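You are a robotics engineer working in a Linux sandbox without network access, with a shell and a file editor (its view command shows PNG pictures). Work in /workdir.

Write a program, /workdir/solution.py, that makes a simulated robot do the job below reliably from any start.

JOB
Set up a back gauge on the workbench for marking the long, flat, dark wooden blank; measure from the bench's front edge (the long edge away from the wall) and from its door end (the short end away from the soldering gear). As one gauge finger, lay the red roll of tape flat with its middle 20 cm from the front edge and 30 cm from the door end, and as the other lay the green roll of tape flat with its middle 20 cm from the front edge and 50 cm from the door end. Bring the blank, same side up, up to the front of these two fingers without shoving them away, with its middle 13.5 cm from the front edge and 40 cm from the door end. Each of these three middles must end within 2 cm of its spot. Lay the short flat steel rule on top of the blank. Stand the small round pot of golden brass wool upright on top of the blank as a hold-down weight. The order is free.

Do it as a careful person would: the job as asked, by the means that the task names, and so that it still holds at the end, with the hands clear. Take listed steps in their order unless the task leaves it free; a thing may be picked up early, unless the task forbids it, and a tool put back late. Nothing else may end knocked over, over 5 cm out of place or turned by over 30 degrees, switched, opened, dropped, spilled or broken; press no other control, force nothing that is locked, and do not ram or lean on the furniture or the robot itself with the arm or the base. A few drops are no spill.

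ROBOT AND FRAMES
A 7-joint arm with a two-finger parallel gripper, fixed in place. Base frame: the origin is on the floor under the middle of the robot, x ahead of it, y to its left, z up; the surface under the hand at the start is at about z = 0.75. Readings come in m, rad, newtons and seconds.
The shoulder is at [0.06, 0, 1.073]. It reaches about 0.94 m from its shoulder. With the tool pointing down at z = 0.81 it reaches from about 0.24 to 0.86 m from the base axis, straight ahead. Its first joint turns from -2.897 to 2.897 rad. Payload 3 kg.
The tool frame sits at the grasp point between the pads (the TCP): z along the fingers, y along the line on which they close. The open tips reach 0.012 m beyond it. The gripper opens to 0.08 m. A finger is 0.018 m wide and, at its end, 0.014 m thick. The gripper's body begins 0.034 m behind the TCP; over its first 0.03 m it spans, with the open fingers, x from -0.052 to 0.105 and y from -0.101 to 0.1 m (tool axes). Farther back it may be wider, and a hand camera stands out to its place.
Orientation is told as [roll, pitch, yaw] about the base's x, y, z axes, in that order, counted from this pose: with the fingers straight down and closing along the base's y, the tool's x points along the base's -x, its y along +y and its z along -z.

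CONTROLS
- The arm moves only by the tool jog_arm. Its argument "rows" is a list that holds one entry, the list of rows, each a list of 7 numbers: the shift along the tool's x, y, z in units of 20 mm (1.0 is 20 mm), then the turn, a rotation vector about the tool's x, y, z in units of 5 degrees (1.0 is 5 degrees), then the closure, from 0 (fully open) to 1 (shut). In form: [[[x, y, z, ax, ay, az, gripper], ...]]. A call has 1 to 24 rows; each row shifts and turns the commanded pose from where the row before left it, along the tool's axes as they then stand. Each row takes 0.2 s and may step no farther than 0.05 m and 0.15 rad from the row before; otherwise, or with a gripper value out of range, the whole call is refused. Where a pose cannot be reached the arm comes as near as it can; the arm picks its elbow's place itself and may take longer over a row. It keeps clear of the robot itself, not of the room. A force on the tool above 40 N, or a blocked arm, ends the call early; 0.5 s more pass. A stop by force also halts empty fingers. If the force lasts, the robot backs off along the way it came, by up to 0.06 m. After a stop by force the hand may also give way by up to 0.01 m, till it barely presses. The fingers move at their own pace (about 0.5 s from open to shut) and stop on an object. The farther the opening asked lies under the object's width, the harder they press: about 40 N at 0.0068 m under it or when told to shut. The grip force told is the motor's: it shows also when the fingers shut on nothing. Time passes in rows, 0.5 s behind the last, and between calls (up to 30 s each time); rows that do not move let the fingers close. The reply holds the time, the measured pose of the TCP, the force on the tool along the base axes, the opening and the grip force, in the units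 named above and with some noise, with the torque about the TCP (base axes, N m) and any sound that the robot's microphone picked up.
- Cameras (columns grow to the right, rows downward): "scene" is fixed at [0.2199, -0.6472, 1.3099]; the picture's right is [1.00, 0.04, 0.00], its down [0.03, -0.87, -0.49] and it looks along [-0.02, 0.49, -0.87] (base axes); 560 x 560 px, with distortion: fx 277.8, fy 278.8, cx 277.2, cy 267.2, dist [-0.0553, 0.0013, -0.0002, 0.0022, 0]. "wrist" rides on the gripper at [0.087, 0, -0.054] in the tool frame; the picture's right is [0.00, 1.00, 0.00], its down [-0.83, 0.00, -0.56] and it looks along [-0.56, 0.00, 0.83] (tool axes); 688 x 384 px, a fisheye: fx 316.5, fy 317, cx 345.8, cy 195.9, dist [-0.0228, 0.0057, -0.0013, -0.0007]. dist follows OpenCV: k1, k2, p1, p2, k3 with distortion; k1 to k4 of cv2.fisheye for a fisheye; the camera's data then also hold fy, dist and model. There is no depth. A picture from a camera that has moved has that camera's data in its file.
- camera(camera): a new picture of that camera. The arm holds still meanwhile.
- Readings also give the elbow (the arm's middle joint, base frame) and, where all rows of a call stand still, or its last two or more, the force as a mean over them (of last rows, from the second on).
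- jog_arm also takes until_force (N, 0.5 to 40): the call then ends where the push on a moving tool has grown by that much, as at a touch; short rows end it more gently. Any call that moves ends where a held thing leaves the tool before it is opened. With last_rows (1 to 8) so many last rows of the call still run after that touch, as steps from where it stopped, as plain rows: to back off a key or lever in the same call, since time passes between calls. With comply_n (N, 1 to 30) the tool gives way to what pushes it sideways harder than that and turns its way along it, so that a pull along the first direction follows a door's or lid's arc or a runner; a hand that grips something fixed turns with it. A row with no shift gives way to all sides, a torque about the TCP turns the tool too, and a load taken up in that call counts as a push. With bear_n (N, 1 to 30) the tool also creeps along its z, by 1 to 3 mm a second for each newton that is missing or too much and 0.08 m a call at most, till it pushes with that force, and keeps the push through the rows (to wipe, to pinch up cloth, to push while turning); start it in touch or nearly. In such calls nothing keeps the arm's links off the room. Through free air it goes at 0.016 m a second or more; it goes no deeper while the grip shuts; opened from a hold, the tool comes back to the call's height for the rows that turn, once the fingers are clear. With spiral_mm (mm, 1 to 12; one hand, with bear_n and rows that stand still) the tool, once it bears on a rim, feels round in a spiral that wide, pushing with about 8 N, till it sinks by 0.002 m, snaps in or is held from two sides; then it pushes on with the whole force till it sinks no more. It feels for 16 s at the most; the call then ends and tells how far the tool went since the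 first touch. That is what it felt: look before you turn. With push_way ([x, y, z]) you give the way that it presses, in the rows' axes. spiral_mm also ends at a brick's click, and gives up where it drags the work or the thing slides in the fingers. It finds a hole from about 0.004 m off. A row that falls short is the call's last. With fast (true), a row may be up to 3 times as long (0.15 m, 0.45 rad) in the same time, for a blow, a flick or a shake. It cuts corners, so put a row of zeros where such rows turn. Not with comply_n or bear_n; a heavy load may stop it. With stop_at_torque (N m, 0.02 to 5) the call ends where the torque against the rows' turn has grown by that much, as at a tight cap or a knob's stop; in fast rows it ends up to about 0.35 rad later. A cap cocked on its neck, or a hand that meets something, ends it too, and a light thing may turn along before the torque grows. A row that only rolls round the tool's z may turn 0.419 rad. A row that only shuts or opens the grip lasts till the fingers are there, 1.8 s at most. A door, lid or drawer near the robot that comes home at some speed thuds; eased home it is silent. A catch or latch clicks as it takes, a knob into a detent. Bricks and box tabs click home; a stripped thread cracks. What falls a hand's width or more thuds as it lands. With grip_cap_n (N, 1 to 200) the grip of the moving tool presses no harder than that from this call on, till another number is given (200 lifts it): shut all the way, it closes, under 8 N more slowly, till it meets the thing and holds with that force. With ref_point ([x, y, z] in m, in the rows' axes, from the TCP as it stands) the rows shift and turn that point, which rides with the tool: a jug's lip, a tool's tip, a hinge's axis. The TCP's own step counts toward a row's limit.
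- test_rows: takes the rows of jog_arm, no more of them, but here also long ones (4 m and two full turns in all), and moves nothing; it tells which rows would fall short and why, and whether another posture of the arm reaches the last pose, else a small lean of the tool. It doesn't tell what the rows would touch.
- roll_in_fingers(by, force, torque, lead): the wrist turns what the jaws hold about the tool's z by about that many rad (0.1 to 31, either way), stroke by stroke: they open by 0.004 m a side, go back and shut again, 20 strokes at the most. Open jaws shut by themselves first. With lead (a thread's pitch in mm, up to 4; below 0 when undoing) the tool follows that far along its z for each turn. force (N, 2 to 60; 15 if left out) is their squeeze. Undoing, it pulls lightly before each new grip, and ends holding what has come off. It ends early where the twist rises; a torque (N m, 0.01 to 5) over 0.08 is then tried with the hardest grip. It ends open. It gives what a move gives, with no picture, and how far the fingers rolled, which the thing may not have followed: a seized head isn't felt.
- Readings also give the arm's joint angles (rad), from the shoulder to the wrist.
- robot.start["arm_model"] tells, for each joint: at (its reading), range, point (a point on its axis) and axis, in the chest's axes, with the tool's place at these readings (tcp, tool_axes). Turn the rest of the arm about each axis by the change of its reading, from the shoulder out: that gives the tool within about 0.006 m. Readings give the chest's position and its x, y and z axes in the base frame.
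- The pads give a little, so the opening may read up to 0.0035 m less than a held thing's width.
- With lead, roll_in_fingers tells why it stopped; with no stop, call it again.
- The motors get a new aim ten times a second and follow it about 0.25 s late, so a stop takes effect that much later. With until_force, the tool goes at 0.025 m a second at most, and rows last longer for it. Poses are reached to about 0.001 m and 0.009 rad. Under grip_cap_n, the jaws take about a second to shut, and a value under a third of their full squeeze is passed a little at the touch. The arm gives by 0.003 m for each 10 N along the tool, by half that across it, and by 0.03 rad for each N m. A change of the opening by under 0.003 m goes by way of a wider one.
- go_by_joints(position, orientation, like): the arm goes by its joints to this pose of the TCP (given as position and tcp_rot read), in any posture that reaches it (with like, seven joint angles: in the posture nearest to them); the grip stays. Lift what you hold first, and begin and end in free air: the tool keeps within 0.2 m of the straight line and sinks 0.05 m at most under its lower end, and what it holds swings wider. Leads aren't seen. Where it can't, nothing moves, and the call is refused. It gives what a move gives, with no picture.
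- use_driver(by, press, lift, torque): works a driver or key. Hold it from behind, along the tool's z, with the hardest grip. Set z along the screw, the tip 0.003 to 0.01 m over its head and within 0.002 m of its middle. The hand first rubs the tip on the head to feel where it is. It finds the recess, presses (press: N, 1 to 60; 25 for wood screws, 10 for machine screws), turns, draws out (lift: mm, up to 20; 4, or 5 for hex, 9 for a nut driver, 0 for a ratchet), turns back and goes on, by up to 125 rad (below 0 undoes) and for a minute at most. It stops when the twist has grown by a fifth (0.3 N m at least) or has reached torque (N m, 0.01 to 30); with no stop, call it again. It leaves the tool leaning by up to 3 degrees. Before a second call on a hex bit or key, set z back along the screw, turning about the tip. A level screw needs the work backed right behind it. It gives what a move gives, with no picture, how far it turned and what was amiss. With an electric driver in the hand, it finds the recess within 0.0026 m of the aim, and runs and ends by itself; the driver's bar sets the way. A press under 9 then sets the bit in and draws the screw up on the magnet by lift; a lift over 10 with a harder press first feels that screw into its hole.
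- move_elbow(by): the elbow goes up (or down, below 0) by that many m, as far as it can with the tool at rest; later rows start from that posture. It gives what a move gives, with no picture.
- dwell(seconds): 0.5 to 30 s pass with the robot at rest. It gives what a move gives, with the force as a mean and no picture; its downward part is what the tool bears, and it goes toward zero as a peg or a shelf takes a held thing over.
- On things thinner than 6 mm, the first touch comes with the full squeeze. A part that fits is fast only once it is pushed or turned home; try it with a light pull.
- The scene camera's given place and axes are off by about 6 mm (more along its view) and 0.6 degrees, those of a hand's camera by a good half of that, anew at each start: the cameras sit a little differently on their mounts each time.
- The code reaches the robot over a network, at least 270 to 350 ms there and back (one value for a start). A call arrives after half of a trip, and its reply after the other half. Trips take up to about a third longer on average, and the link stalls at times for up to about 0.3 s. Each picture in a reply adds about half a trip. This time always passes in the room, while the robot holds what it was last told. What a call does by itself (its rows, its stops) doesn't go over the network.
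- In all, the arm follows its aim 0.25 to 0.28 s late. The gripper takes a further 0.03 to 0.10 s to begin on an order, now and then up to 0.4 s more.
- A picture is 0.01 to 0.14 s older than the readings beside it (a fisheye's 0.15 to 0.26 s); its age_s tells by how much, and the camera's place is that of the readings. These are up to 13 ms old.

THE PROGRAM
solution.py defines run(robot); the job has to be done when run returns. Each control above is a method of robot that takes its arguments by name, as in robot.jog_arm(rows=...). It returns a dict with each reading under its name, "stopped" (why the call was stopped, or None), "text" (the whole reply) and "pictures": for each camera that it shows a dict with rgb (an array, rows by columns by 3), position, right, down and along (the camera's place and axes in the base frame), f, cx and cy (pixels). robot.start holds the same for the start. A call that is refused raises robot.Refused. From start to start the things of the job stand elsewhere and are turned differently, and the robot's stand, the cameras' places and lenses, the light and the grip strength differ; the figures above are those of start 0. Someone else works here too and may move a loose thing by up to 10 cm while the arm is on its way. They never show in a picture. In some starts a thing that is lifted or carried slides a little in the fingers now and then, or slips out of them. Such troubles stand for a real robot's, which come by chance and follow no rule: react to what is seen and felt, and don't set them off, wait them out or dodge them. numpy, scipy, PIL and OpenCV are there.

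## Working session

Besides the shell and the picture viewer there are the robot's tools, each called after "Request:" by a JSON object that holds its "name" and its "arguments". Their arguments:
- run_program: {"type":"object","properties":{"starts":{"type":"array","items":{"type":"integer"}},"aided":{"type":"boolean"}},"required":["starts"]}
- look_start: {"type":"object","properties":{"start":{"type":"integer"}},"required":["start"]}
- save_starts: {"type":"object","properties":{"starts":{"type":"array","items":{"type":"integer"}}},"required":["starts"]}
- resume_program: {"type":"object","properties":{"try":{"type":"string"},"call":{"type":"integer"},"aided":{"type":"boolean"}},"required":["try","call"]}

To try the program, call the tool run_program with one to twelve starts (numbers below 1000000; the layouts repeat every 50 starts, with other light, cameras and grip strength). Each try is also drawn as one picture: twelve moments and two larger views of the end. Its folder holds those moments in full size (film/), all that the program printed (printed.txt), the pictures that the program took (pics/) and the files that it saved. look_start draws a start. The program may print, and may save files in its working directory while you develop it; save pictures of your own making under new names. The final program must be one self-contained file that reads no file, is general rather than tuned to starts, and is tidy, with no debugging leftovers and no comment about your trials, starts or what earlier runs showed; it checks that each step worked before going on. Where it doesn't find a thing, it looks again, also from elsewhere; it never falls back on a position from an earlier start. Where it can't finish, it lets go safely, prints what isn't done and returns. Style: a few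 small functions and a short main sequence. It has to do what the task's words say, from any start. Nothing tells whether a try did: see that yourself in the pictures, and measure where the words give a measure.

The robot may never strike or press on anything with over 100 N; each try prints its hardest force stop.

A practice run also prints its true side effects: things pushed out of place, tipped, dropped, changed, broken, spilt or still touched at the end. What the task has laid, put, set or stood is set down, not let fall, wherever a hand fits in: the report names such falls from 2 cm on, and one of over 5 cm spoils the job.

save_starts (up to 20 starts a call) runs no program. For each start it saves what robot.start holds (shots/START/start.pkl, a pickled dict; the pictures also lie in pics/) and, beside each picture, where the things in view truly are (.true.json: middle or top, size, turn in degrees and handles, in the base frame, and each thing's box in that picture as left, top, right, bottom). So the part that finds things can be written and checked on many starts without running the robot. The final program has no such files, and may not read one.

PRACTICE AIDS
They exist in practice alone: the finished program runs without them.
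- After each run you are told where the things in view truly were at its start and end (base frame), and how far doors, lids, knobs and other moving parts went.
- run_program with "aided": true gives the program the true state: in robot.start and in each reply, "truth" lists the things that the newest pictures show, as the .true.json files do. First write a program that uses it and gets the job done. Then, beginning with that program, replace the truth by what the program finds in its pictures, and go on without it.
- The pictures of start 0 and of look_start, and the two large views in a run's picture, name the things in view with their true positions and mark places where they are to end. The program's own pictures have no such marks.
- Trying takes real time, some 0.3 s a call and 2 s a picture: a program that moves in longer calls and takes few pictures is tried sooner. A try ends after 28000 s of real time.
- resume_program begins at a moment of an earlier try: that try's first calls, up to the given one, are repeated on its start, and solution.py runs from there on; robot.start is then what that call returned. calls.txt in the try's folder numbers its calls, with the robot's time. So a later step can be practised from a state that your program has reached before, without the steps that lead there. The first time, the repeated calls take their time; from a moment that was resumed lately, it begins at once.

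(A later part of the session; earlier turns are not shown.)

```bash
cd /workdir; sed -n 460,890p solution.py; cat dev/chk.py
```

```text
        self.robot, self.arm, self.mount = robot, arm, np.zeros(6)
        self.views = [View(robot.start["pictures"]["wrist"], self.mount)]
        self.bench, self.known = None, {}
        self.misses, self.failed_grips = [], []

    def look(self, xy, height, heading):
        self.arm.travel(xy, height, heading)
        self.views.append(View(self.robot.camera(camera="wrist")["pictures"]["wrist"], self.mount))
        return self.views[-1]

    def survey(self):
        """Finds the bench, trues the camera on the rolls of tape, and measures the bench again."""
        self.bench = self.find_bench()
        self.true_camera()
        self.look(self.bench.at(0.15, 0.12), HIGH, self.bench.angle + np.pi)
        front = self.fit_front(self.bench.moved(0.45))[1]
        self.bench = self.fit_corner(front, -0.45, self.views, 0.02, 0.002)[1]
        for thing in (BLANK, POT, *TAPES[::-1]):
            self.locate(thing)

    def find_bench(self):
        """Looks for the edge that faces the robot, first where the fixed camera points and then to the sides."""
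        home = bearing(View(self.robot.start["pictures"]["scene"], self.mount).middle)
        lines = [Pose(0.35 * unit(way), way - np.pi / 2) for way in np.radians(np.arange(0, 360, 2))]
        for side, swing in product((np.pi, np.pi / 2, -np.pi / 2), (0, -0.8, 0.8)):
            views = [self.look(SHOULDER + 0.44 * unit(way), HIGH, way + side)
                     for way in home + swing + np.array([-0.5, 0.0, 0.5])]
            contrast, front = best_edge(views, lines, 0.7, 0.25, 0.008, 0.15)
            if contrast > 0.2 and (corner := self.find_corner(front)):
                return corner
        raise Trouble("the bench's front edge and door end were not found")

    def find_corner(self, front):
        """Follows an edge to the left as far as its corner; None if it fades or does not end."""
        for along in (0.35, 0.1, -0.15, -0.4, -0.6):
            view = self.look(front.at(along, 0.12), HIGH, front.angle + np.pi)
            contrast, front = self.fit_front(front)
            if contrast < 0.17:
                break
            contrast, corner = self.fit_corner(front, front.local(view.middle)[0] - 0.1, [view], 0.2, 0.004)
            if contrast > 0.42:
                return corner
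        return None

    def fit_front(self, line):
        """The front edge near a line: its contrast, and itself. The bench's face hides it from in front."""
        views = [view for view in self.views if line.local(view.xy)[1] > 0.02] or self.views
        for span, step in ((0.1, 0.004), (0.01, 0.002)):
            lines = [line.moved(0, 0, turn) for turn in np.linspace(-span, span, 21)]
            contrast, line = best_edge(views, lines, 0.45, 12 * step, step)
        return contrast, line

    def fit_corner(self, front, along, views, reach, step):
        """The door end within reach of a place along the front edge: its contrast, and the bench's frame."""
        contrast, end = match_edge(views, front.moved(along, 0.12, -np.pi / 2), 0.08, reach, step)
        return contrast, front.moved(front.local(end.xy)[0])

    def true_camera(self):
        """Looks at the tapes from all sides, and corrects the mount till the looks agree."""
        for _ in range(3):
            for tape in TAPES:
                self.locate(tape)
            for tape, side, height in ((RED, -90, TRAVEL), (GREEN, 0, HIGH), (RED, 90, HIGH), (GREEN, 180, TRAVEL)):
                xy = self.known[tape].xy
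                self.look(xy, height, bearing(xy) + np.radians(side))
            fits = [(view, tape, *self.search(view, tape)) for view in self.views for tape in TAPES]
            sightings = [(view, tape, pose) for view, tape, sure, pose in fits
                         if sure > 1 and apart(pose.xy, self.known[tape].xy) < 0.02]
            if all(sum(seen is tape for _, seen, _ in sightings) >= 3 for tape in TAPES):
                self.mount[:], scatter = fit_mount(sightings)
                if scatter < 3:
                    return
        raise Trouble("the looks at the tapes do not agree")

    @property
    def gear(self):
        return GEAR, self.bench.moved(*GEAR.spot)

    def others(self, thing):
        return [(other, place) for other, place in self.known.items() if other is not thing]

    def obstacles(self, thing):
        return [*self.others(thing), self.gear]

    def search(self, view, thing):
        """The best match for a thing in a view, on the bench or on another thing: how sure
        it is (1 and more counts as seen), and its pose."""
        last = self.known.get(thing)
        near, reach = (last, 0.13) if last else (Pose(view.middle, self.bench.angle), 0.3)
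        supports = [(other, place) for other, place in self.others(thing)
                    if thing is not BLANK and other is not RULE and place.level == 0]

        def on_bench(xy):
            along, across = self.bench.local(xy)
            free = [distance(other, place, xy) > thing.width / 2 - 0.009 for other, place in supports]
            return np.all([along > 0, across > 0.01, across < 0.46, distance(*self.gear, xy) > -0.02, *free], axis=0)

        fits = [match(view, thing, near._replace(level=0.0), reach, self.bench, on_bench)]
        for other, place in supports:
            if distance(other, place, near.xy) < reach:
                fits.append(match(view, thing, place._replace(level=other.height), other.length / 2, self.bench,
                                  lambda xy: distance(other, place, xy) < 0.005))
        score, pose = max(fits, key=lambda fit: fit[0] + 0.12 * (fit[1].level == near.level))
        return score / thing.sure, pose

    def best_heading(self, thing):
        """The way to look at a thing; after each look that missed it there, as in a glare, another."""
        last = self.known[thing]
        missed = sum(other is thing and apart(xy, last.xy) < 0.03 for other, xy in self.misses)
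        if thing is BLANK:  # from the side, to have both ends in sight
            return self.bench.angle + wrap(last.angle - self.bench.angle, np.pi) + np.pi * (missed + 0.5)
        by_gear = distance(*self.gear, last.xy) < 0.13 and self.bench.local(last.xy)[1] > 0.22
        return self.bench.angle + np.pi * (missed / 2 if by_gear else 1 - missed / 2)  # the gear might hide it

    def close_look(self, thing, height, trusted=True):
        """Measures a thing from above where it should be, and notes round things that have moved.
        Tells whether all still lay as known; a thing that is not there is forgotten."""
        before, last, heading = dict(self.known), self.known[thing], self.best_heading(thing)
        view = self.look(last.xy + thing.width / 2 * unit(heading), last.level + height, heading)
        for other in (*TAPES, POT):
            if other in before and other is not thing:
                sure, pose = self.search(view, other)
                if sure > 1 and apart(pose.xy, before[other].xy) > 0.025:
                    self.known[other] = pose
        sure, self.known[thing] = self.search(view, thing)
        moved = {other for other, place in before.items() if apart(self.known[other].xy, place.xy) > 0.015
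                 or abs(wrap(self.known[other].angle - place.angle)) > 0.3 and other in BARS}
        if sure < (FAINT if trusted and thing not in moved else 1):
            self.misses.append((thing, last.xy))
            del self.known[thing]
        return thing in self.known and not moved

    def locate(self, thing):
        """Measures a thing from close by; where it has gone, looks for it from all over the bench."""
        lookouts = [(self.bench.at(along, across), HIGH, self.bench.angle + turn)
                    for turn, across in ((np.pi, 0.2), (np.pi / 2, 0.25), (np.pi / 2, 0.05), (0.0, 0.2))
                    for along in (0.6, 0.85, 0.35, 1.05)]
        for lookout in [None, *lookouts]:
            if lookout:
                self.known.pop(thing, None)
                sure, lead = self.search(self.look(*lookout), thing)
                if sure > FAINT:
                    self.known[thing] = lead
            for _ in range(3):
                if thing in self.known and self.close_look(thing, TRAVEL + 0.05 * (thing is BLANK), not lookout):
                    return
        raise Trouble(f"the {thing.name} was not found")


# ---------------------------------------------------------------- planning

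def goal_of(scene, thing):
    """Where a thing is to end."""
    if thing in LOADS:
        return scene.known[BLANK].moved(*thing.spot)._replace(level=BLANK.height)
    spot = scene.bench.moved(*thing.spot)
    if thing is not BLANK:
        return spot
    # The blank keeps its direction, and is slewed so that head and bar both come close up to a finger.
    slew = 0.035 if np.cos(scene.known[BLANK].angle - spot.angle) > 0 else np.pi - 0.035
    gap = min(room(BLANK, spot.moved(0, 0, slew), tape, scene.known[tape]) for tape in TAPES)
    return spot.moved(0, np.clip(gap - 0.005, -0.004, 0.004), slew)


def miss(scene, thing):
    """How far a thing is from its goal, with a turn counted as a shift; a load may lie farther along."""
    pose, goal = scene.known[thing], goal_of(scene, thing)
    along, across = goal.local(pose.xy)
    slew = abs(wrap(pose.angle - goal.angle, np.pi)) * (thing in BARS) * thing.length / 4
    return np.hypot(along / (3 if thing in LOADS else 1), across) + slew + abs(pose.level - goal.level)


def hand_room(thing, grip, other, place):
    """The gap between another thing and the open hand, down at a grip on this one."""
    rise = place.level + other.height - grip.level - thing.grip
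    parts = [grip.moved(0, side * (thing.opening / 2 + 0.008)).grid(0.008, 0.008, 0.008) for side in (-1, 1)]
    if rise > PALM - 0.005:  # it stands as high as the gripper's body and the camera
        parts += [grip.grid(0.04, 0.1, 0.02), grip.moved(-0.07).grid(0.04, 0.02, 0.02)]
    return min(distance(other, place, points).min() for points in parts) if rise > 0.002 - TIP else np.inf


def hand_rooms(scene, thing, grip):
    """That gap for each other thing and each zone."""
    around = [*scene.obstacles(thing), (TOOLS, scene.bench.moved(*TOOLS.spot))]
    return {other: hand_room(thing, grip, other, place) for other, place in around}


def failures(scene, grip):
    """How often a grip like this one has not taken hold."""
    return sum(apart(grip.xy, failed.xy) < 0.015 and abs(wrap(grip.angle - failed.angle, np.pi)) < 0.6
               for failed in scene.failed_grips)


def grip_cost(scene, thing, grip):
    """How awkward a grip is, in radians of turning that it would be worth to avoid it."""
    crowded = sum(max(0.012 - gap, 0) * (500 if other in THINGS else 100)
                  for other, gap in hand_rooms(scene, thing, grip).items())
    wrist, beyond = wrist_turn(grip.angle, grip.xy), max(apart(grip.xy, SHOULDER) - FAR, 0)
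    stretched = 200 * beyond * (1 - np.cos(wrist)) + 100 * (not WRIST[0] < wrist < WRIST[1])
    return crowded + stretched + failures(scene, grip)


def plan_grips(scene, thing, goal):
    """The hand's place and heading for picking a thing up, and for setting it down at a goal."""
    def choices(pose):
        if thing is BLANK:  # best at its centre of mass
            return [(pose.moved(shift - 0.015, 0, turn), 30 * abs(shift))
                    for shift in np.linspace(-0.04, 0.04, 9) for turn in (0, np.pi)]
        return [(pose.moved(0, 0, turn), 0) for turn in np.radians(range(0, 360, 180 if thing is RULE else 15))]

    picks, places = ([(grip, cost + grip_cost(scene, thing, grip)) for grip, cost in choices(pose)]
                     for pose in (scene.known[thing], goal))
    pairs = zip(picks, places) if thing is BLANK else ((pick, place) for pick in picks for place in places)

    def total(pair):
        (pick, pick_cost), (place, place_cost) = pair
        turn = abs(unwound(pick.angle, pick.xy) - unwound(place.angle, place.xy))
        return pick_cost + place_cost + 0.3 * turn + 0.1 * abs(wrist_turn(pick.angle, pick.xy) - WRIST.mean())

    return [grip for grip, _ in min(pairs, key=total)]


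def drag_grip(scene, thing, pick):
    """The hand's place on top of the rule, if the fingers have no room beside it or have missed it; else None."""
    crowded = min(hand_rooms(scene, thing, pick).values()) < -0.001
    if thing is not RULE or pick.level > 0 or not (crowded or failures(scene, pick)):
        return None
    return min((pick.moved(0, 0, side * np.pi / 2) for side in (-1, 1)), key=lambda grip: grip_cost(scene, RULE, grip))


def in_the_way(scene, thing, goal):
    """What lies on a thing, on its goal or where the hand has to go; None if nothing does."""
    pose, (pick, place) = scene.known[thing], plan_grips(scene, thing, goal)
    pick = drag_grip(scene, thing, pick) or pick
    for other, at in scene.others(thing):
        top = at.level + other.height
        covers = top > pose.level + thing.height and room(thing, pose, other, at) < -0.005
        occupies = top > goal.level and room(thing, goal, other, at) < 0.001
        crowds = min(hand_room(thing, grip, other, at) for grip in (pick, place)) < 0
        if covers or occupies or crowds and (thing is not RULE or other is POT):
            return other
    return None


def clear_places(scene):
    """A grid of places on the clear front part of the bench that the arm reaches with ease."""
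    places = scene.bench.moved(0.55, 0.2).grid(0.4, 0.14, 0.02).reshape(-1, 2)
    return places[abs(apart(places, SHOULDER) - (NEAR + FAR) / 2) < (FAR - NEAR) / 2]


def way_cost(scene, thing, begin, finish, angles):
    """The length of straight ways, counted many times over where the thing comes near or over another."""
    load = 1.0
    for share in np.linspace(0, 1, 16):
        pose = Pose(begin + share * (finish - begin), np.interp(share, (0, 1), angles))
        load += sum(np.clip(0.02 - room(thing, pose, *other), 0, 0.04) ** 2 * 1000 for other in scene.obstacles(thing))
    return load * apart(begin, finish)


def parking(scene, thing):
    """The place easiest to get to where a thing is in the way of nothing, with room for the hand."""
    pose, places = scene.known[thing], clear_places(scene)
    taken = scene.others(thing) + [(other, goal_of(scene, other)) for other in (*TAPES, BLANK) if other is not thing]
    free = np.min([distance(*scene.gear, places) - 0.08]
                  + [room(thing, Pose(places, pose.angle), other, place) for other, place in taken], axis=0)
    cost = way_cost(scene, thing, pose.xy, places, (pose.angle,) * 2) + 40 * np.maximum(0.05 - free, 0)
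    return Pose(places[np.argmin(cost)], pose.angle)


def via_point(scene, thing, start, end):
    """The corner of the best two-legged way; the thing turns on the first leg."""
    vias = np.vstack([clear_places(scene), (start.xy + end.xy) / 2])
    return vias[np.argmin(way_cost(scene, thing, start.xy, vias, (start.angle, end.angle))
                          + way_cost(scene, thing, vias, end.xy, (end.angle,) * 2))]


def entry_point(scene, thing, goal):
    """Where a thing's last, slow leg begins: the blank comes up to the fingers from the front,
    and a load passes between them and then along the blank."""
    if thing is BLANK:
        return goal.xy - 0.025 * unit(scene.bench.angle + np.pi / 2)
    return goal_of(scene, RULE).xy if goal.level > scene.known[thing].level else goal.xy


def safe_level(scene, thing, pose, lean):
    """How high a carried thing's underside has to be at a pose, for itself and for the hand."""
    under_hand = PALM + thing.grip - 0.105 * lean
    return LIFT + max(max(top * (room(thing, pose, other, place) < 0.02),
                          (top - under_hand) * (distance(other, place, pose.xy) < 0.12))
                      for other, place in scene.obstacles(thing) for top in [place.level + other.height])


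def next_move(scene, done, thing, waiting=()):
    """What to move now, and where to, so that this thing can get to its goal."""
    if thing not in scene.known:
        scene.locate(thing)
    ready = thing not in done and thing not in waiting and (thing not in LOADS or BLANK in done)
    goal = goal_of(scene, thing) if ready else parking(scene, thing)
    other = in_the_way(scene, thing, goal)
    if other is None or thing in waiting:
        return thing, goal
    return next_move(scene, done, other, (*waiting, thing))


# ---------------------------------------------------------------- handling

def lean_for(thing, xy):
    """A lean lets the hand reach farther, and lifts its front over what stands beside a load."""
    return np.clip((apart(xy, SHOULDER) - FAR) / 0.2, 0.12 * (thing in LOADS), 0.27)


def touch_rule(arm, grip, gap, press):
    """Sets the finger tips down at the rule's level, and tells whether they got there."""
    arm.jaws(gap)
    if not (arm.move(grip.xy, heading=grip.angle, lean=lean_for(RULE, grip.xy))
            and arm.move(height=grip.level + 0.045)):
        return False
    touched = arm.feel_down(grip.level + TIP - 0.003)  # beside a narrow support they meet nothing
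    if arm.height > grip.level + TIP + 0.005:
        return False
    return not touched or arm.move(height=arm.height - press)


def pick_up(arm, thing, grip):
    """Closes the fingers on a thing, and tells whether they hold it."""
    if thing is RULE:
        if touch_rule(arm, grip, RULE.opening, 0.001):
            arm.jaws(0.014, 7)
            arm.jaws(0.013, 25)
    else:
        if thing.opening < OPEN:
            arm.jaws(thing.opening)
        if (arm.move(grip.xy, heading=grip.angle, lean=lean_for(thing, grip.xy))
                and arm.move(height=grip.level + 0.055) and not arm.feel_down(grip.level + thing.grip, 4, 0.004)):
            arm.jaws(0)
    return arm.holds(thing)


def drag_rule(scene, grip):
    """Draws the rule to a free place with the finger tips on top of it."""
    if touch_rule(scene.arm, grip, 0.02, 0.002):
        scene.arm.move(parking(scene, RULE).xy, step=0.004, until_force=20)
        scene.known[RULE] = scene.known[RULE]._replace(xy=scene.arm.xy)
    scene.failed_grips.clear()


def draw_out(scene, thing):
    """Slides a gripped thing clear of the gear, which may overhang it; returns its new pose."""
    arm, pose = scene.arm, scene.known[thing]
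    places = pose.grid(0.08, 0.08, 0.005).reshape(-1, 2)
    crowded = room(thing, Pose(places, pose.angle), *scene.gear) < 0.028
    shift = places[np.argmin(apart(places, pose.xy) + crowded)] - pose.xy
    if shift.any():
        arm.move(arm.xy + shift, arm.height + 0.001, step=0.008)
    return pose._replace(xy=pose.xy + shift)


def carry(scene, thing, pick, place, goal):
    """Takes a gripped thing low over the bench to just above its goal; tells whether it is still held."""
    arm = scene.arm
    offset = scene.known[thing].local(pick.xy)[0]
    start, lean = draw_out(scene, thing), -arm.turn.as_euler("ZYX")[1]
    turn = unwound(place.angle, place.xy) - arm.heading
    end = Pose(entry_point(scene, thing, goal), start.angle + turn)
    corners = [(*start.xy, start.angle), (*via_point(scene, thing, start, end), end.angle), (*end.xy, end.angle)]
    poses = [start]
    for one, other in zip(np.array(corners), np.array(corners[1:])):
        count = int(max(apart(one[:2], other[:2]) / 0.018, abs(one[2] - other[2]) / 0.11)) + 1
        poses += [Pose(station[:2], station[2]) for station in np.linspace(one, other, count + 1)[1:]]
    levels = [safe_level(scene, thing, pose, lean) for pose in poses]
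    levels = [max(levels[max(index - 1, 0):index + 2]) for index in range(len(poses))]
    path = [[*pose.at(offset), BENCH_Z + level + thing.grip, arm.heading + pose.angle - start.angle, -lean, 0]
            for pose, level in zip(poses, levels)]
    return (arm.holds(thing) and arm.move(height=levels[0] + thing.grip, step=0.01) and arm.holds(thing)
            and arm.follow(np.array(path[1:])) and arm.holds(thing)
            and arm.move(place.xy, step=0.005, until_force=15) and arm.holds(thing))


def shift(scene, thing, goal):
    """One try at moving a thing to a goal; the scene then holds the best guess of where it is."""
    arm, (pick, place) = scene.arm, plan_grips(scene, thing, goal)
    if grip := drag_grip(scene, thing, pick):
        drag_rule(scene, grip)
    elif pick_up(arm, thing, pick):
        arrived = carry(scene, thing, pick, place, goal)
        scene.known[thing] = goal if arrived else scene.known[thing]._replace(xy=arm.xy)
    else:
        scene.failed_grips.append(pick)
    arm.let_go()


# ---------------------------------------------------------------- the job

def review(scene, done, thing, lenient):
    """Looks at a thing and notes whether it is where it is to end."""
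    tolerance = 0.013 if lenient or thing in done else 0.007
    done.discard(thing)
    scene.locate(thing)
    if miss(scene, thing) < tolerance and (thing not in LOADS or BLANK in done):
        done.add(thing)


def set_up(scene, done):
    """Moves one thing after the other till a look at each finds them all in place."""
    tries, wanted = Counter(), None
    while pending := [thing for thing in THINGS if thing not in done]:
        if wanted not in pending or wanted in LOADS and BLANK in pending:  # what had to make way waits
            wanted = pending[0]
        thing, goal = next_move(scene, done, wanted)
        tries[thing] += 1
        if tries[thing] > MAX_TRIES:
            raise Trouble(f"the {thing.name} could not be put in place")
        if scene.close_look(thing, LOW):
            shift(scene, thing, goal)
        for moved in (BLANK, thing) if thing in LOADS else (thing,):
            review(scene, done, moved, tries[moved] > 3)
        if len(done) == len(THINGS):
            for placed in THINGS:
                review(scene, done, placed, True)


def run(robot):
    arm, done = Arm(robot), set()
    scene = Scene(robot, arm)
    try:
        scene.survey()
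        set_up(scene, done)
    except (Trouble, robot.Refused) as trouble:
        print(f"Stopped: {trouble}. Not done:", ", ".join(thing.name for thing in THINGS if thing not in done))
    arm.let_go()
    arm.move(height=HIGH)
"""usage: paste lines 'name topx topy yaw redx redy greenx greeny blankx blanky'"""
import sys,numpy as np
for l in sys.stdin:
    n,*a=l.split();a=list(map(float,a));y=np.radians(a[2]);u=np.array([np.cos(y),np.sin(y)]);v=np.array([-u[1],u[0]]);o=np.array(a[:2])-.52*u-.13*v
    print(n,*['%.1f mm'%(1000*np.linalg.norm(np.array(a[3+2*k:5+2*k])-o-s[0]*u-s[1]*v)) for k,s in enumerate([(.3,.2),(.5,.2),(.4,.135)])])
```

Request:
{"name": "run_program", "arguments": {"starts": [1003,1008,1014,1019,1022,1027,1031,1036,1043,1047], "aided": false}}

```text
start 1003: the program ran to its end; ended at 424 s after 235 calls; force stops 1, the hardest at 40 N; side effects: none; picture: runs/048_start1003/film.png
truly, at the start (base frame, m): insulating tape middle [0.354, 0.684, 0.759], turned 143.0 degrees; workbench front top [0.24, 0.495, 0.75], turned -45.0 degrees; insulating tape middle [0.283, 0.735, 0.759], turned -45.0 degrees; dark timber offcut middle [0.235, 0.411, 0.765], turned -45.0 degrees; steel rule middle [0.431, 0.615, 0.751], turned -45.0 degrees; brass wool tip cleaner middle [0.429, 0.602, 0.764], turned -68.0 degrees
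truly, at the end (base frame, m): insulating tape middle [0.133, 0.703, 0.759], turned 173.0 degrees; workbench front top [0.24, 0.495, 0.75], turned -45.0 degrees; insulating tape middle [0.274, 0.563, 0.759], turned -46.0 degrees; dark timber offcut middle [0.164, 0.586, 0.765], turned -43.0 degrees; steel rule middle [0.154, 0.594, 0.776], turned 138.0 degrees; brass wool tip cleaner middle [0.234, 0.524, 0.788], turned -51.0 degrees; desoldering pump middle [0.281, 0.883, 0.759], turned 10.0 degrees; pump release button middle [0.3, 0.886, 0.771], slid to -0.0 (shut 0.0, open 0.002); pump plunger middle [0.323, 0.89, 0.763], slid to 0.034 (shut 0.0, open 0.036); tweezers leg middle [0.428, 0.795, 0.755], turned to -0.0 degrees (shut 0.0, open 4.0); steel tweezers middle [0.421, 0.786, 0.751], turned -128.0 degrees; blown fuse middle [0.402, 0.854, 0.756], turned 31.0 degrees; switcher chip middle [0.423, 0.875, 0.756], turned 31.0 degrees; red test probe middle [0.489, 0.778, 0.755], turned -110.0 degrees
truly, parts that move: tweezers leg turns from 0 (shut) to 4 (open) degrees: -0 at the start, -0 to -0 on the way, -0 at the end; pump plunger slides from 0 (shut) to 36 (open) mm: 34 at the start, 34 to 34 on the way, 34 at the end; pump release button slides from 0 (shut) to 2 (open) mm: -0 at the start, -0 to -0 on the way, -0 at the end; meter dial turns from 0 (shut) to 180 (open) degrees: 90 at the start, 90 to 90 on the way, 90 at the end; narrow ribbon cable turns from -12 (shut) to 80 (open) degrees: 2 at the start, 2 to 2 on the way, 2 at the end

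start 1008: the program ran to its end; ended at 350 s after 176 calls; force stops 1, the hardest at 40 N; side effects: none; picture: runs/048_start1008/film.png
truly, at the start (base frame, m): insulating tape middle [0.301, 0.623, 0.759], turned -88.0 degrees; workbench front top [0.205, 0.46, 0.75], turned -45.0 degrees; insulating tape middle [0.247, 0.7, 0.759], turned -45.0 degrees; dark timber offcut middle [0.248, 0.383, 0.765], turned -45.0 degrees; steel rule middle [0.361, 0.532, 0.751], turned 45.0 degrees; brass wool tip cleaner middle [0.409, 0.562, 0.764], turned 51.0 degrees
truly, at the end (base frame, m): insulating tape middle [0.098, 0.667, 0.759], turned -89.0 degrees; workbench front top [0.205, 0.46, 0.75], turned -45.0 degrees; insulating tape middle [0.24, 0.526, 0.759], turned -50.0 degrees; dark timber offcut middle [0.128, 0.553, 0.765], turned -43.0 degrees; steel rule middle [0.117, 0.561, 0.776], turned 137.0 degrees; brass wool tip cleaner middle [0.194, 0.488, 0.788], turned 68.0 degrees; desoldering pump middle [0.246, 0.848, 0.759], turned 10.0 degrees; pump release button middle [0.265, 0.851, 0.771], slid to -0.0 (shut 0.0, open 0.002); pump plunger middle [0.287, 0.855, 0.763], slid to 0.034 (shut 0.0, open 0.036); tweezers leg middle [0.392, 0.759, 0.755], turned to -0.0 degrees (shut 0.0, open 4.0); steel tweezers middle [0.385, 0.751, 0.751], turned -128.0 degrees; blown fuse middle [0.367, 0.819, 0.756], turned 31.0 degrees; switcher chip middle [0.388, 0.84, 0.756], turned 31.0 degrees; red test probe middle [0.454, 0.743, 0.755], turned -110.0 degrees
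truly, parts that move: tweezers leg turns from 0 (shut) to 4 (open) degrees: -0 at the start, -0 to -0 on the way, -0 at the end; pump plunger slides from 0 (shut) to 36 (open) mm: 34 at the start, 34 to 34 on the way, 34 at the end; pump release button slides from 0 (shut) to 2 (open) mm: -0 at the start, -0 to -0 on the way, -0 at the end; meter dial turns from 0 (shut) to 180 (open) degrees: 90 at the start, 90 to 90 on the way, 90 at the end; narrow ribbon cable turns from -12 (shut) to 80 (open) degrees: 2 at the start, 2 to 2 on the way, 2 at the end; wide ribbon cable turns from -12 (shut) to 80 (open) degrees: -0 at the start, -0 to -0 on the way, -0 at the end; volume shaft turns from 0 (shut) to 270 (open) degrees: 0 at the start, 0 to 0 on the way, 0 at the end

start 1014: the program ran to its end; ended at 324 s after 159 calls; force stops 0; side effects: none; picture: runs/048_start1014/film.png
truly, at the start (base frame, m): insulating tape middle [0.305, 0.64, 0.759], turned 49.0 degrees; workbench front top [0.205, 0.46, 0.75], turned -45.0 degrees; insulating tape middle [0.247, 0.7, 0.759], turned -45.0 degrees; dark timber offcut middle [0.45, 0.179, 0.765], turned -45.0 degrees; steel rule middle [0.396, 0.58, 0.751], turned -45.0 degrees; brass wool tip cleaner middle [0.426, 0.59, 0.764], turned 39.0 degrees; player front panel middle [0.53, 0.562, 0.789], turned 40.0 degrees; large cross screwdriver middle [0.529, 0.495, 0.795], turned -133.0 degrees
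truly, at the end (base frame, m): insulating tape middle [0.097, 0.668, 0.759], turned 49.0 degrees; workbench front top [0.205, 0.46, 0.75], turned -45.0 degrees; insulating tape middle [0.238, 0.526, 0.759], turned -45.0 degrees; dark timber offcut middle [0.126, 0.552, 0.765], turned -43.0 degrees; steel rule middle [0.112, 0.561, 0.776], turned 137.0 degrees; brass wool tip cleaner middle [0.193, 0.489, 0.788], turned 55.0 degrees; desoldering pump middle [0.246, 0.848, 0.759], turned 10.0 degrees; pump release button middle [0.264, 0.851, 0.771], slid to -0.0 (shut 0.0, open 0.002); pump plunger middle [0.287, 0.855, 0.763], slid to 0.034 (shut 0.0, open 0.036); tweezers leg middle [0.392, 0.76, 0.755], turned to -0.0 degrees (shut 0.0, open 4.0); steel tweezers middle [0.385, 0.751, 0.751], turned -128.0 degrees; blown fuse middle [0.366, 0.819, 0.756], turned 31.0 degrees; switcher chip middle [0.388, 0.84, 0.756], turned 31.0 degrees
truly, parts that move: meter dial turns from 0 (shut) to 180 (open) degrees: 90 at the start, 90 to 90 on the way, 90 at the end; tweezers leg turns from 0 (shut) to 4 (open) degrees: -0 at the start, -0 to -0 on the way, -0 at the end; pump plunger slides from 0 (shut) to 36 (open) mm: 34 at the start, 34 to 34 on the way, 34 at the end; pump release button slides from 0 (shut) to 2 (open) mm: -0 at the start, -0 to -0 on the way, -0 at the end; narrow ribbon cable turns from -12 (shut) to 80 (open) degrees: 2 at the start, 2 to 2 on the way, 2 at the end; wide ribbon cable turns from -12 (shut) to 80 (open) degrees: -0 at the start, -0 to -0 on the way, -0 at the end

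start 1019: the program ran to its end; ended at 382 s after 200 calls; force stops 0; side effects: none; picture: runs/048_start1019/film.png
truly, at the start (base frame, m): insulating tape middle [0.357, 0.62, 0.759], turned -62.0 degrees; workbench front top [0.24, 0.424, 0.75], turned -45.0 degrees; insulating tape middle [0.283, 0.665, 0.759], turned -45.0 degrees; dark timber offcut middle [0.413, 0.217, 0.765], turned -45.0 degrees; steel rule middle [0.431, 0.545, 0.751], turned -45.0 degrees; brass wool tip cleaner middle [0.453, 0.481, 0.764], turned -45.0 degrees; player front panel middle [0.565, 0.526, 0.789], turned 40.0 degrees; large cross screwdriver middle [0.564, 0.46, 0.795], turned -133.0 degrees; player top cover middle [0.641, 0.472, 0.765], turned -50.0 degrees; white vape middle [0.697, 0.483, 0.791], turned -31.0 degrees; red lead plug middle [0.555, 0.614, 0.789], turned -68.0 degrees; black lead plug middle [0.548, 0.631, 0.789], turned -68.0 degrees; oval cap middle [0.681, 0.543, 0.792], turned -67.0 degrees; soldering iron middle [0.758, 0.256, 0.789], turned 45.0 degrees; meter dial middle [0.588, 0.647, 0.796], turned to 90.0 degrees (shut 0.0, open 180.0); multimeter middle [0.607, 0.655, 0.787], turned -68.0 degrees
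truly, at the end (base frame, m): insulating tape middle [0.134, 0.634, 0.759], turned -61.0 degrees; workbench front top [0.24, 0.424, 0.75], turned -45.0 degrees; insulating tape middle [0.272, 0.494, 0.759], turned -47.0 degrees; dark timber offcut middle [0.162, 0.517, 0.765], turned -43.0 degrees; steel rule middle [0.15, 0.526, 0.776], turned -43.0 degrees; brass wool tip cleaner middle [0.23, 0.45, 0.788], turned -44.0 degrees; desoldering pump middle [0.281, 0.812, 0.759], turned 10.0 degrees; pump release button middle [0.3, 0.816, 0.771], slid to -0.0 (shut 0.0, open 0.002); pump plunger middle [0.323, 0.82, 0.763], slid to 0.034 (shut 0.0, open 0.036); tweezers leg middle [0.428, 0.724, 0.755], turned to -0.0 degrees (shut 0.0, open 4.0); steel tweezers middle [0.421, 0.715, 0.751], turned -128.0 degrees; blown fuse middle [0.402, 0.783, 0.756], turned 31.0 degrees; switcher chip middle [0.423, 0.804, 0.756], turned 31.0 degrees
truly, parts that move: meter dial turns from 0 (shut) to 180 (open) degrees: 90 at the start, 90 to 90 on the way, 90 at the end; tweezers leg turns from 0 (shut) to 4 (open) degrees: -0 at the start, -0 to -0 on the way, -0 at the end; pump plunger slides from 0 (shut) to 36 (open) mm: 34 at the start, 34 to 34 on the way, 34 at the end; pump release button slides from 0 (shut) to 2 (open) mm: -0 at the start, -0 to -0 on the way, -0 at the end; narrow ribbon cable turns from -12 (shut) to 80 (open) degrees: 2 at the start, 2 to 2 on the way, 2 at the end; select button slides from 0 (shut) to 2 (open) mm: -0 at the start, -0 to -0 on the way, -0 at the end; wide ribbon cable turns from -12 (shut) to 80 (open) degrees: -0 at the start, -0 to -0 on the way, -0 at the end

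start 1022: the program ran to its end; ended at 308 s after 156 calls; force stops 0; side effects: none; picture: runs/048_start1022/film.png
truly, at the start (base frame, m): insulating tape middle [0.335, 0.654, 0.759], turned -152.0 degrees; workbench front top [0.205, 0.46, 0.75], turned -45.0 degrees; insulating tape middle [0.283, 0.731, 0.759], turned -142.0 degrees; dark timber offcut middle [0.176, 0.343, 0.765], turned -45.0 degrees; steel rule middle [0.396, 0.58, 0.751], turned -45.0 degrees; brass wool tip cleaner middle [0.414, 0.576, 0.764], turned -128.0 degrees; desoldering pump middle [0.246, 0.848, 0.759], turned 10.0 degrees; pump release button middle [0.264, 0.851, 0.771], slid to -0.0 (shut 0.0, open 0.002)
truly, at the end (base frame, m): insulating tape middle [0.101, 0.667, 0.759], turned -153.0 degrees; workbench front top [0.205, 0.46, 0.75], turned -45.0 degrees; insulating tape middle [0.239, 0.523, 0.759], turned -143.0 degrees; dark timber offcut middle [0.127, 0.55, 0.765], turned -44.0 degrees; steel rule middle [0.116, 0.56, 0.776], turned 136.0 degrees; brass wool tip cleaner middle [0.192, 0.483, 0.788], turned -111.0 degrees; desoldering pump middle [0.246, 0.848, 0.759], turned 10.0 degrees; pump release button middle [0.264, 0.851, 0.771], slid to -0.0 (shut 0.0, open 0.002); pump plunger middle [0.287, 0.855, 0.763], slid to 0.034 (shut 0.0, open 0.036); tweezers leg middle [0.392, 0.76, 0.755], turned to -0.0 degrees (shut 0.0, open 4.0); steel tweezers middle [0.385, 0.751, 0.751], turned -128.0 degrees; blown fuse middle [0.366, 0.819, 0.756], turned 31.0 degrees; switcher chip middle [0.388, 0.84, 0.756], turned 31.0 degrees
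truly, parts that move: pump release button slides from 0 (shut) to 2 (open) mm: -0 at the start, -0 to -0 on the way, -0 at the end; meter dial turns from 0 (shut) to 180 (open) degrees: 90 at the start, 90 to 90 on the way, 90 at the end; tweezers leg turns from 0 (shut) to 4 (open) degrees: -0 at the start, -0 to -0 on the way, -0 at the end; pump plunger slides from 0 (shut) to 36 (open) mm: 34 at the start, 34 to 34 on the way, 34 at the end; narrow ribbon cable turns from -12 (shut) to 80 (open) degrees: 2 at the start, 2 to 2 on the way, 2 at the end

start 1027: the program ran to its end; ended at 314 s after 159 calls; force stops 0; side effects: none; picture: runs/048_start1027/film.png
truly, at the start (base frame, m): insulating tape middle [0.67, 0.27, 0.759], turned -90.0 degrees; workbench front top [0.47, 0.23, 0.75], turned -90.0 degrees; insulating tape middle [0.686, 0.353, 0.759], turned -165.0 degrees; dark timber offcut middle [0.421, -0.042, 0.765], turned -90.0 degrees; steel rule middle [0.69, 0.18, 0.751], turned -90.0 degrees; brass wool tip cleaner middle [0.719, 0.19, 0.764], turned -85.0 degrees; player front panel middle [0.772, 0.072, 0.789], turned -5.0 degrees; large cross screwdriver middle [0.724, 0.026, 0.795], turned -178.0 degrees; player top cover middle [0.787, -0.02, 0.765], turned -95.0 degrees; red lead plug middle [0.827, 0.142, 0.789], turned -113.0 degrees; black lead plug middle [0.834, 0.158, 0.789], turned -113.0 degrees
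truly, at the end (base frame, m): insulating tape middle [0.542, 0.452, 0.759], turned -91.0 degrees; workbench front top [0.47, 0.23, 0.75], turned -90.0 degrees; insulating tape middle [0.543, 0.252, 0.759], turned -166.0 degrees; dark timber offcut middle [0.48, 0.351, 0.765], turned -88.0 degrees; steel rule middle [0.479, 0.367, 0.776], turned 92.0 degrees; brass wool tip cleaner middle [0.481, 0.259, 0.788], turned -68.0 degrees; desoldering pump middle [0.773, 0.475, 0.759], turned -35.0 degrees; pump release button middle [0.789, 0.464, 0.771], slid to -0.0 (shut 0.0, open 0.002); pump plunger middle [0.808, 0.451, 0.763], slid to 0.034 (shut 0.0, open 0.036); tweezers leg middle [0.814, 0.309, 0.755], turned to -0.0 degrees (shut 0.0, open 4.0); steel tweezers middle [0.803, 0.308, 0.751], turned -173.0 degrees; blown fuse middle [0.838, 0.369, 0.756], turned -14.0 degrees; switcher chip middle [0.868, 0.369, 0.756], turned -14.0 degrees
truly, parts that move: meter dial turns from 0 (shut) to 180 (open) degrees: 90 at the start, 90 to 90 on the way, 90 at the end; tweezers leg turns from 0 (shut) to 4 (open) degrees: -0 at the start, -0 to -0 on the way, -0 at the end; station power switch turns from -12 (shut) to 12 (open) degrees: -12 at the start, -12 to -12 on the way, -12 at the end; temperature dial turns from -125 (shut) to 125 (open) degrees: -125 at the start, -125 to -125 on the way, -125 at the end; pump plunger slides from 0 (shut) to 36 (open) mm: 34 at the start, 34 to 34 on the way, 34 at the end; pump release button slides from 0 (shut) to 2 (open) mm: -0 at the start, -0 to -0 on the way, -0 at the end; narrow ribbon cable turns from -12 (shut) to 80 (open) degrees: 2 at the start, 2 to 2 on the way, 2 at the end; wide ribbon cable turns from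 -12 (shut) to 80 (open) degrees: -0 at the start, -0 to -0 on the way, -0 at the end

start 1031: the program ran to its end; ended at 301 s after 156 calls; force stops 0; side effects: none; picture: runs/048_start1031/film.png
truly, at the start (base frame, m): insulating tape middle [0.283, 0.594, 0.759], turned -45.0 degrees; workbench front top [0.17, 0.424, 0.75], turned -45.0 degrees; insulating tape middle [0.194, 0.64, 0.759], turned -31.0 degrees; dark timber offcut middle [0.276, 0.218, 0.765], turned -45.0 degrees; steel rule middle [0.36, 0.545, 0.751], turned -45.0 degrees; brass wool tip cleaner middle [0.347, 0.544, 0.764], turned 33.0 degrees; player front panel middle [0.495, 0.527, 0.789], turned 40.0 degrees; tweezers leg middle [0.357, 0.724, 0.755], turned to -0.0 degrees (shut 0.0, open 4.0); steel tweezers middle [0.35, 0.715, 0.751], turned -128.0 degrees; red lead plug middle [0.484, 0.614, 0.789], turned -68.0 degrees; black lead plug middle [0.477, 0.631, 0.789], turned -68.0 degrees; desoldering pump middle [0.21, 0.812, 0.759], turned 10.0 degrees; pump release button middle [0.229, 0.816, 0.771], slid to -0.0 (shut 0.0, open 0.002); large cross screwdriver middle [0.493, 0.46, 0.795], turned -133.0 degrees; blown fuse middle [0.331, 0.783, 0.756], turned 31.0 degrees; pump plunger middle [0.252, 0.82, 0.763], slid to 0.034 (shut 0.0, open 0.036)
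truly, at the end (base frame, m): insulating tape middle [0.063, 0.632, 0.759], turned -45.0 degrees; workbench front top [0.17, 0.424, 0.75], turned -45.0 degrees; insulating tape middle [0.204, 0.492, 0.759], turned -31.0 degrees; dark timber offcut middle [0.093, 0.517, 0.765], turned -43.0 degrees; steel rule middle [0.079, 0.527, 0.776], turned 137.0 degrees; brass wool tip cleaner middle [0.162, 0.454, 0.788], turned 36.0 degrees; desoldering pump middle [0.21, 0.812, 0.759], turned 10.0 degrees; pump release button middle [0.229, 0.816, 0.771], slid to -0.0 (shut 0.0, open 0.002); pump plunger middle [0.252, 0.82, 0.763], slid to 0.034 (shut 0.0, open 0.036); tweezers leg middle [0.357, 0.724, 0.755], turned to -0.0 degrees (shut 0.0, open 4.0); steel tweezers middle [0.35, 0.715, 0.751], turned -128.0 degrees; blown fuse middle [0.331, 0.783, 0.756], turned 31.0 degrees; switcher chip middle [0.352, 0.805, 0.756], turned 31.0 degrees
truly, parts that move: tweezers leg turns from 0 (shut) to 4 (open) degrees: -0 at the start, -0 to -0 on the way, -0 at the end; pump release button slides from 0 (shut) to 2 (open) mm: -0 at the start, -0 to -0 on the way, -0 at the end; pump plunger slides from 0 (shut) to 36 (open) mm: 34 at the start, 34 to 34 on the way, 34 at the end; meter dial turns from 0 (shut) to 180 (open) degrees: 90 at the start, 90 to 90 on the way, 90 at the end; narrow ribbon cable turns from -12 (shut) to 80 (open) degrees: 2 at the start, 2 to 2 on the way, 2 at the end

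start 1036: the program ran to its end; ended at 351 s after 175 calls; force stops 0; side effects: none; picture: runs/048_start1036/film.png
truly, at the start (base frame, m): insulating tape middle [0.304, 0.693, 0.759], turned -129.0 degrees; workbench front top [0.205, 0.53, 0.75], turned -45.0 degrees; insulating tape middle [0.243, 0.757, 0.759], turned 140.0 degrees; dark timber offcut middle [0.527, 0.208, 0.765], turned -45.0 degrees; steel rule middle [0.407, 0.684, 0.751], turned 140.0 degrees; brass wool tip cleaner middle [0.417, 0.629, 0.764], turned 38.0 degrees; soldering iron middle [0.723, 0.362, 0.789], turned 45.0 degrees; large cross screwdriver middle [0.529, 0.566, 0.795], turned -133.0 degrees; player top cover middle [0.606, 0.578, 0.765], turned -50.0 degrees; player front panel middle [0.53, 0.632, 0.789], turned 40.0 degrees; iron stand middle [0.731, 0.371, 0.779], turned -45.0 degrees; solder reel middle [0.752, 0.288, 0.761], turned 45.0 degrees
truly, at the end (base frame, m): insulating tape middle [0.097, 0.739, 0.759], turned -129.0 degrees; workbench front top [0.205, 0.53, 0.75], turned -45.0 degrees; insulating tape middle [0.239, 0.599, 0.759], turned 141.0 degrees; dark timber offcut middle [0.126, 0.623, 0.765], turned -43.0 degrees; steel rule middle [0.114, 0.632, 0.776], turned 137.0 degrees; brass wool tip cleaner middle [0.194, 0.561, 0.788], turned 55.0 degrees; desoldering pump middle [0.246, 0.918, 0.759], turned 10.0 degrees; pump release button middle [0.265, 0.922, 0.771], slid to -0.0 (shut 0.0, open 0.002); pump plunger middle [0.287, 0.926, 0.763], slid to 0.034 (shut 0.0, open 0.036); tweezers leg middle [0.392, 0.83, 0.755], turned to -0.0 degrees (shut 0.0, open 4.0); steel tweezers middle [0.385, 0.821, 0.751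], turned -128.0 degrees; blown fuse middle [0.367, 0.889, 0.756], turned 31.0 degrees; switcher chip middle [0.388, 0.911, 0.756], turned 31.0 degrees
truly, parts that move: station power switch turns from -12 (shut) to 12 (open) degrees: -12 at the start, -12 to -12 on the way, -12 at the end; temperature dial turns from -125 (shut) to 125 (open) degrees: -125 at the start, -125 to -125 on the way, -125 at the end; tweezers leg turns from 0 (shut) to 4 (open) degrees: -0 at the start, -0 to -0 on the way, -0 at the end; meter dial turns from 0 (shut) to 180 (open) degrees: 90 at the start, 90 to 90 on the way, 90 at the end; pump release button slides from 0 (shut) to 2 (open) mm: -0 at the start, -0 to -0 on the way, -0 at the end; pump plunger slides from 0 (shut) to 36 (open) mm: 34 at the start, 34 to 34 on the way, 34 at the end; narrow ribbon cable turns from -12 (shut) to 80 (open) degrees: 2 at the start, 2 to 2 on the way, 2 at the end; wide ribbon cable turns from -12 (shut) to 80 (open) degrees: -0 at the start, -0 to -0 on the way, -0 at the end

start 1043: the program ran to its end; ended at 315 s after 160 calls; force stops 0; side effects: none; picture: runs/048_start1043/film.png
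truly, at the start (base frame, m): insulating tape middle [0.339, 0.645, 0.759], turned 131.0 degrees; workbench front top [0.205, 0.46, 0.75], turned -45.0 degrees; insulating tape middle [0.247, 0.7, 0.759], turned -45.0 degrees; dark timber offcut middle [0.524, 0.175, 0.765], turned -45.0 degrees; steel rule middle [0.396, 0.58, 0.751], turned -45.0 degrees; brass wool tip cleaner middle [0.419, 0.574, 0.764], turned -116.0 degrees
truly, at the end (base frame, m): insulating tape middle [0.096, 0.668, 0.759], turned 131.0 degrees; workbench front top [0.205, 0.46, 0.75], turned -45.0 degrees; insulating tape middle [0.24, 0.528, 0.759], turned -45.0 degrees; dark timber offcut middle [0.128, 0.552, 0.765], turned -43.0 degrees; steel rule middle [0.111, 0.56, 0.776], turned 138.0 degrees; brass wool tip cleaner middle [0.197, 0.488, 0.788], turned -99.0 degrees; desoldering pump middle [0.246, 0.848, 0.759], turned 10.0 degrees; pump release button middle [0.264, 0.851, 0.771], slid to -0.0 (shut 0.0, open 0.002); pump plunger middle [0.287, 0.855, 0.763], slid to 0.034 (shut 0.0, open 0.036); tweezers leg middle [0.392, 0.76, 0.755], turned to -0.0 degrees (shut 0.0, open 4.0); steel tweezers middle [0.385, 0.751, 0.751], turned -128.0 degrees; blown fuse middle [0.366, 0.819, 0.756], turned 31.0 degrees; switcher chip middle [0.388, 0.84, 0.756], turned 31.0 degrees
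truly, parts that move: tweezers leg turns from 0 (shut) to 4 (open) degrees: -0 at the start, -0 to -0 on the way, -0 at the end; pump release button slides from 0 (shut) to 2 (open) mm: -0 at the start, -0 to -0 on the way, -0 at the end; pump plunger slides from 0 (shut) to 36 (open) mm: 34 at the start, 34 to 34 on the way, 34 at the end; meter dial turns from 0 (shut) to 180 (open) degrees: 90 at the start, 90 to 90 on the way, 90 at the end; narrow ribbon cable turns from -12 (shut) to 80 (open) degrees: 2 at the start, 2 to 2 on the way, 2 at the end

start 1047: the program ran to its end; ended at 361 s after 189 calls; force stops 0; side effects: none; picture: runs/048_start1047/film.png
truly, at the start (base frame, m): insulating tape middle [0.318, 0.629, 0.759], turned -45.0 degrees; workbench front top [0.205, 0.46, 0.75], turned -45.0 degrees; insulating tape middle [0.252, 0.684, 0.759], turned -27.0 degrees; dark timber offcut middle [0.457, 0.199, 0.765], turned -45.0 degrees; steel rule middle [0.336, 0.694, 0.751], turned -41.0 degrees; brass wool tip cleaner middle [0.407, 0.59, 0.763], turned 70.0 degrees; soldering iron middle [0.723, 0.292, 0.789], turned 45.0 degrees
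truly, at the end (base frame, m): insulating tape middle [0.099, 0.667, 0.759], turned -45.0 degrees; workbench front top [0.205, 0.46, 0.75], turned -45.0 degrees; insulating tape middle [0.242, 0.525, 0.759], turned -27.0 degrees; dark timber offcut middle [0.13, 0.552, 0.765], turned -43.0 degrees; steel rule middle [0.119, 0.562, 0.776], turned -43.0 degrees; brass wool tip cleaner middle [0.199, 0.489, 0.788], turned 87.0 degrees; desoldering pump middle [0.246, 0.848, 0.759], turned 10.0 degrees; pump release button middle [0.265, 0.851, 0.771], slid to -0.0 (shut 0.0, open 0.002); pump plunger middle [0.287, 0.855, 0.763], slid to 0.034 (shut 0.0, open 0.036); tweezers leg middle [0.392, 0.759, 0.755], turned to -0.0 degrees (shut 0.0, open 4.0); steel tweezers middle [0.385, 0.751, 0.751], turned -128.0 degrees; blown fuse middle [0.367, 0.819, 0.756], turned 31.0 degrees; switcher chip middle [0.388, 0.84, 0.756], turned 31.0 degrees; red test probe middle [0.454, 0.743, 0.755], turned -110.0 degrees
truly, parts that move: tweezers leg turns from 0 (shut) to 4 (open) degrees: -0 at the start, -0 to -0 on the way, -0 at the end; pump plunger slides from 0 (shut) to 36 (open) mm: 34 at the start, 34 to 34 on the way, 34 at the end; pump release button slides from 0 (shut) to 2 (open) mm: -0 at the start, -0 to -0 on the way, -0 at the end; meter dial turns from 0 (shut) to 180 (open) degrees: 90 at the start, 90 to 90 on the way, 90 at the end; narrow ribbon cable turns from -12 (shut) to 80 (open) degrees: 2 at the start, 2 to 2 on the way, 2 at the end; wide ribbon cable turns from -12 (shut) to 80 (open) degrees: -0 at the start, -0 to -0 on the way, -0 at the end; volume shaft turns from 0 (shut) to 270 (open) degrees: 0 at the start, 0 to 0 on the way, 0 at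 the end
```

```bash
cd /workdir; python3 dev/chk.py <<E
1003 0.24 0.495 -45 0.133 0.703 0.274 0.563 0.164 0.586
1008 0.205 0.46 -45 0.098 0.667 0.24 0.526 0.128 0.553
1014 0.205 0.46 -45 0.097 0.668 0.238 0.526 0.126 0.552
1019 0.24 0.424 -45 0.134 0.634 0.272 0.494 0.162 0.517
1022 0.205 0.46 -45 0.101 0.667 0.239 0.523 0.127 0.55
1027 0.47 0.23 -90 0.542 0.452 0.543 0.252 0.48 0.351
1031 0.17 0.424 -45 0.063 0.632 0.204 0.492 0.093 0.517
1036 0.205 0.53 -45 0.097 0.739 0.239 0.599 0.126 0.623
1043 0.205 0.46 -45 0.096 0.668 0.24 0.528 0.128 0.552
1047 0.205 0.46 -45 0.099 0.667 0.242 0.525 0.13 0.552
E
ls runs/048_start1003 runs/048_start1003/pics | head -40; for s in 1003 1008 1014 1019 1022 1027 1031 1036 1043 1047; do echo == $s; cat runs/048_start$s/printed.txt; ls runs/048_start$s/pics | wc -l; done; head -30 runs/048_start1003/calls.txt | cut -c1-250
```

```text
1003 3.1 mm 4.6 mm 5.9 mm
1008 2.2 mm 2.4 mm 6.3 mm
1014 3.5 mm 3.3 mm 4.3 mm
1019 4.9 mm 7.2 mm 5.7 mm
1022 2.8 mm 1.5 mm 3.7 mm
1027 2.8 mm 3.6 mm 5.1 mm
1031 3.1 mm 4.6 mm 6.3 mm
1036 4.4 mm 5.5 mm 5.2 mm
1043 4.2 mm 4.4 mm 5.6 mm
1047 1.9 mm 2.1 mm 7.3 mm
runs/048_start1003:
calls.txt
film
film.png
pics
printed.txt
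solution.py

runs/048_start1003/pics:
000_scene.json
000_scene.png
000_wrist.json
000_wrist.png
003_wrist.json
003_wrist.png
005_wrist.json
005_wrist.png
007_wrist.json
007_wrist.png
010_wrist.json
010_wrist.png
013_wrist.json
013_wrist.png
015_wrist.json
015_wrist.png
018_wrist.json
018_wrist.png
020_wrist.json
020_wrist.png
023_wrist.json
023_wrist.png
025_wrist.json
025_wrist.png
028_wrist.json
028_wrist.png
030_wrist.json
030_wrist.png
033_wrist.json
033_wrist.png
036_wrist.json
== 1003
118
== 1008
100
== 1014
92
== 1019
108
== 1022
90
== 1027
92
== 1031
90
== 1036
98
== 1043
92
== 1047
106
1 7.0 s go_by_joints
2 7.3 s camera
3 9.4 s go_by_joints
4 9.7 s camera
5 11.8 s go_by_joints
6 12.1 s camera
7 16.4 s go_by_joints
8 16.7 s camera
9 19.5 s go_by_joints
10 19.8 s camera
11 21.9 s go_by_joints
12 22.2 s camera
13 24.6 s go_by_joints
14 24.9 s camera
15 27.9 s go_by_joints
16 28.2 s camera
17 31.6 s go_by_joints
18 31.9 s camera
19 34.7 s go_by_joints
20 35.0 s camera
21 37.7 s go_by_joints
22 38.0 s camera
23 40.7 s go_by_joints
24 41.0 s camera
25 43.3 s go_by_joints
26 43.6 s camera
27 48.3 s go_by_joints
28 48.6 s camera
29 51.9 s go_by_joints
30 52.2 s camera
```

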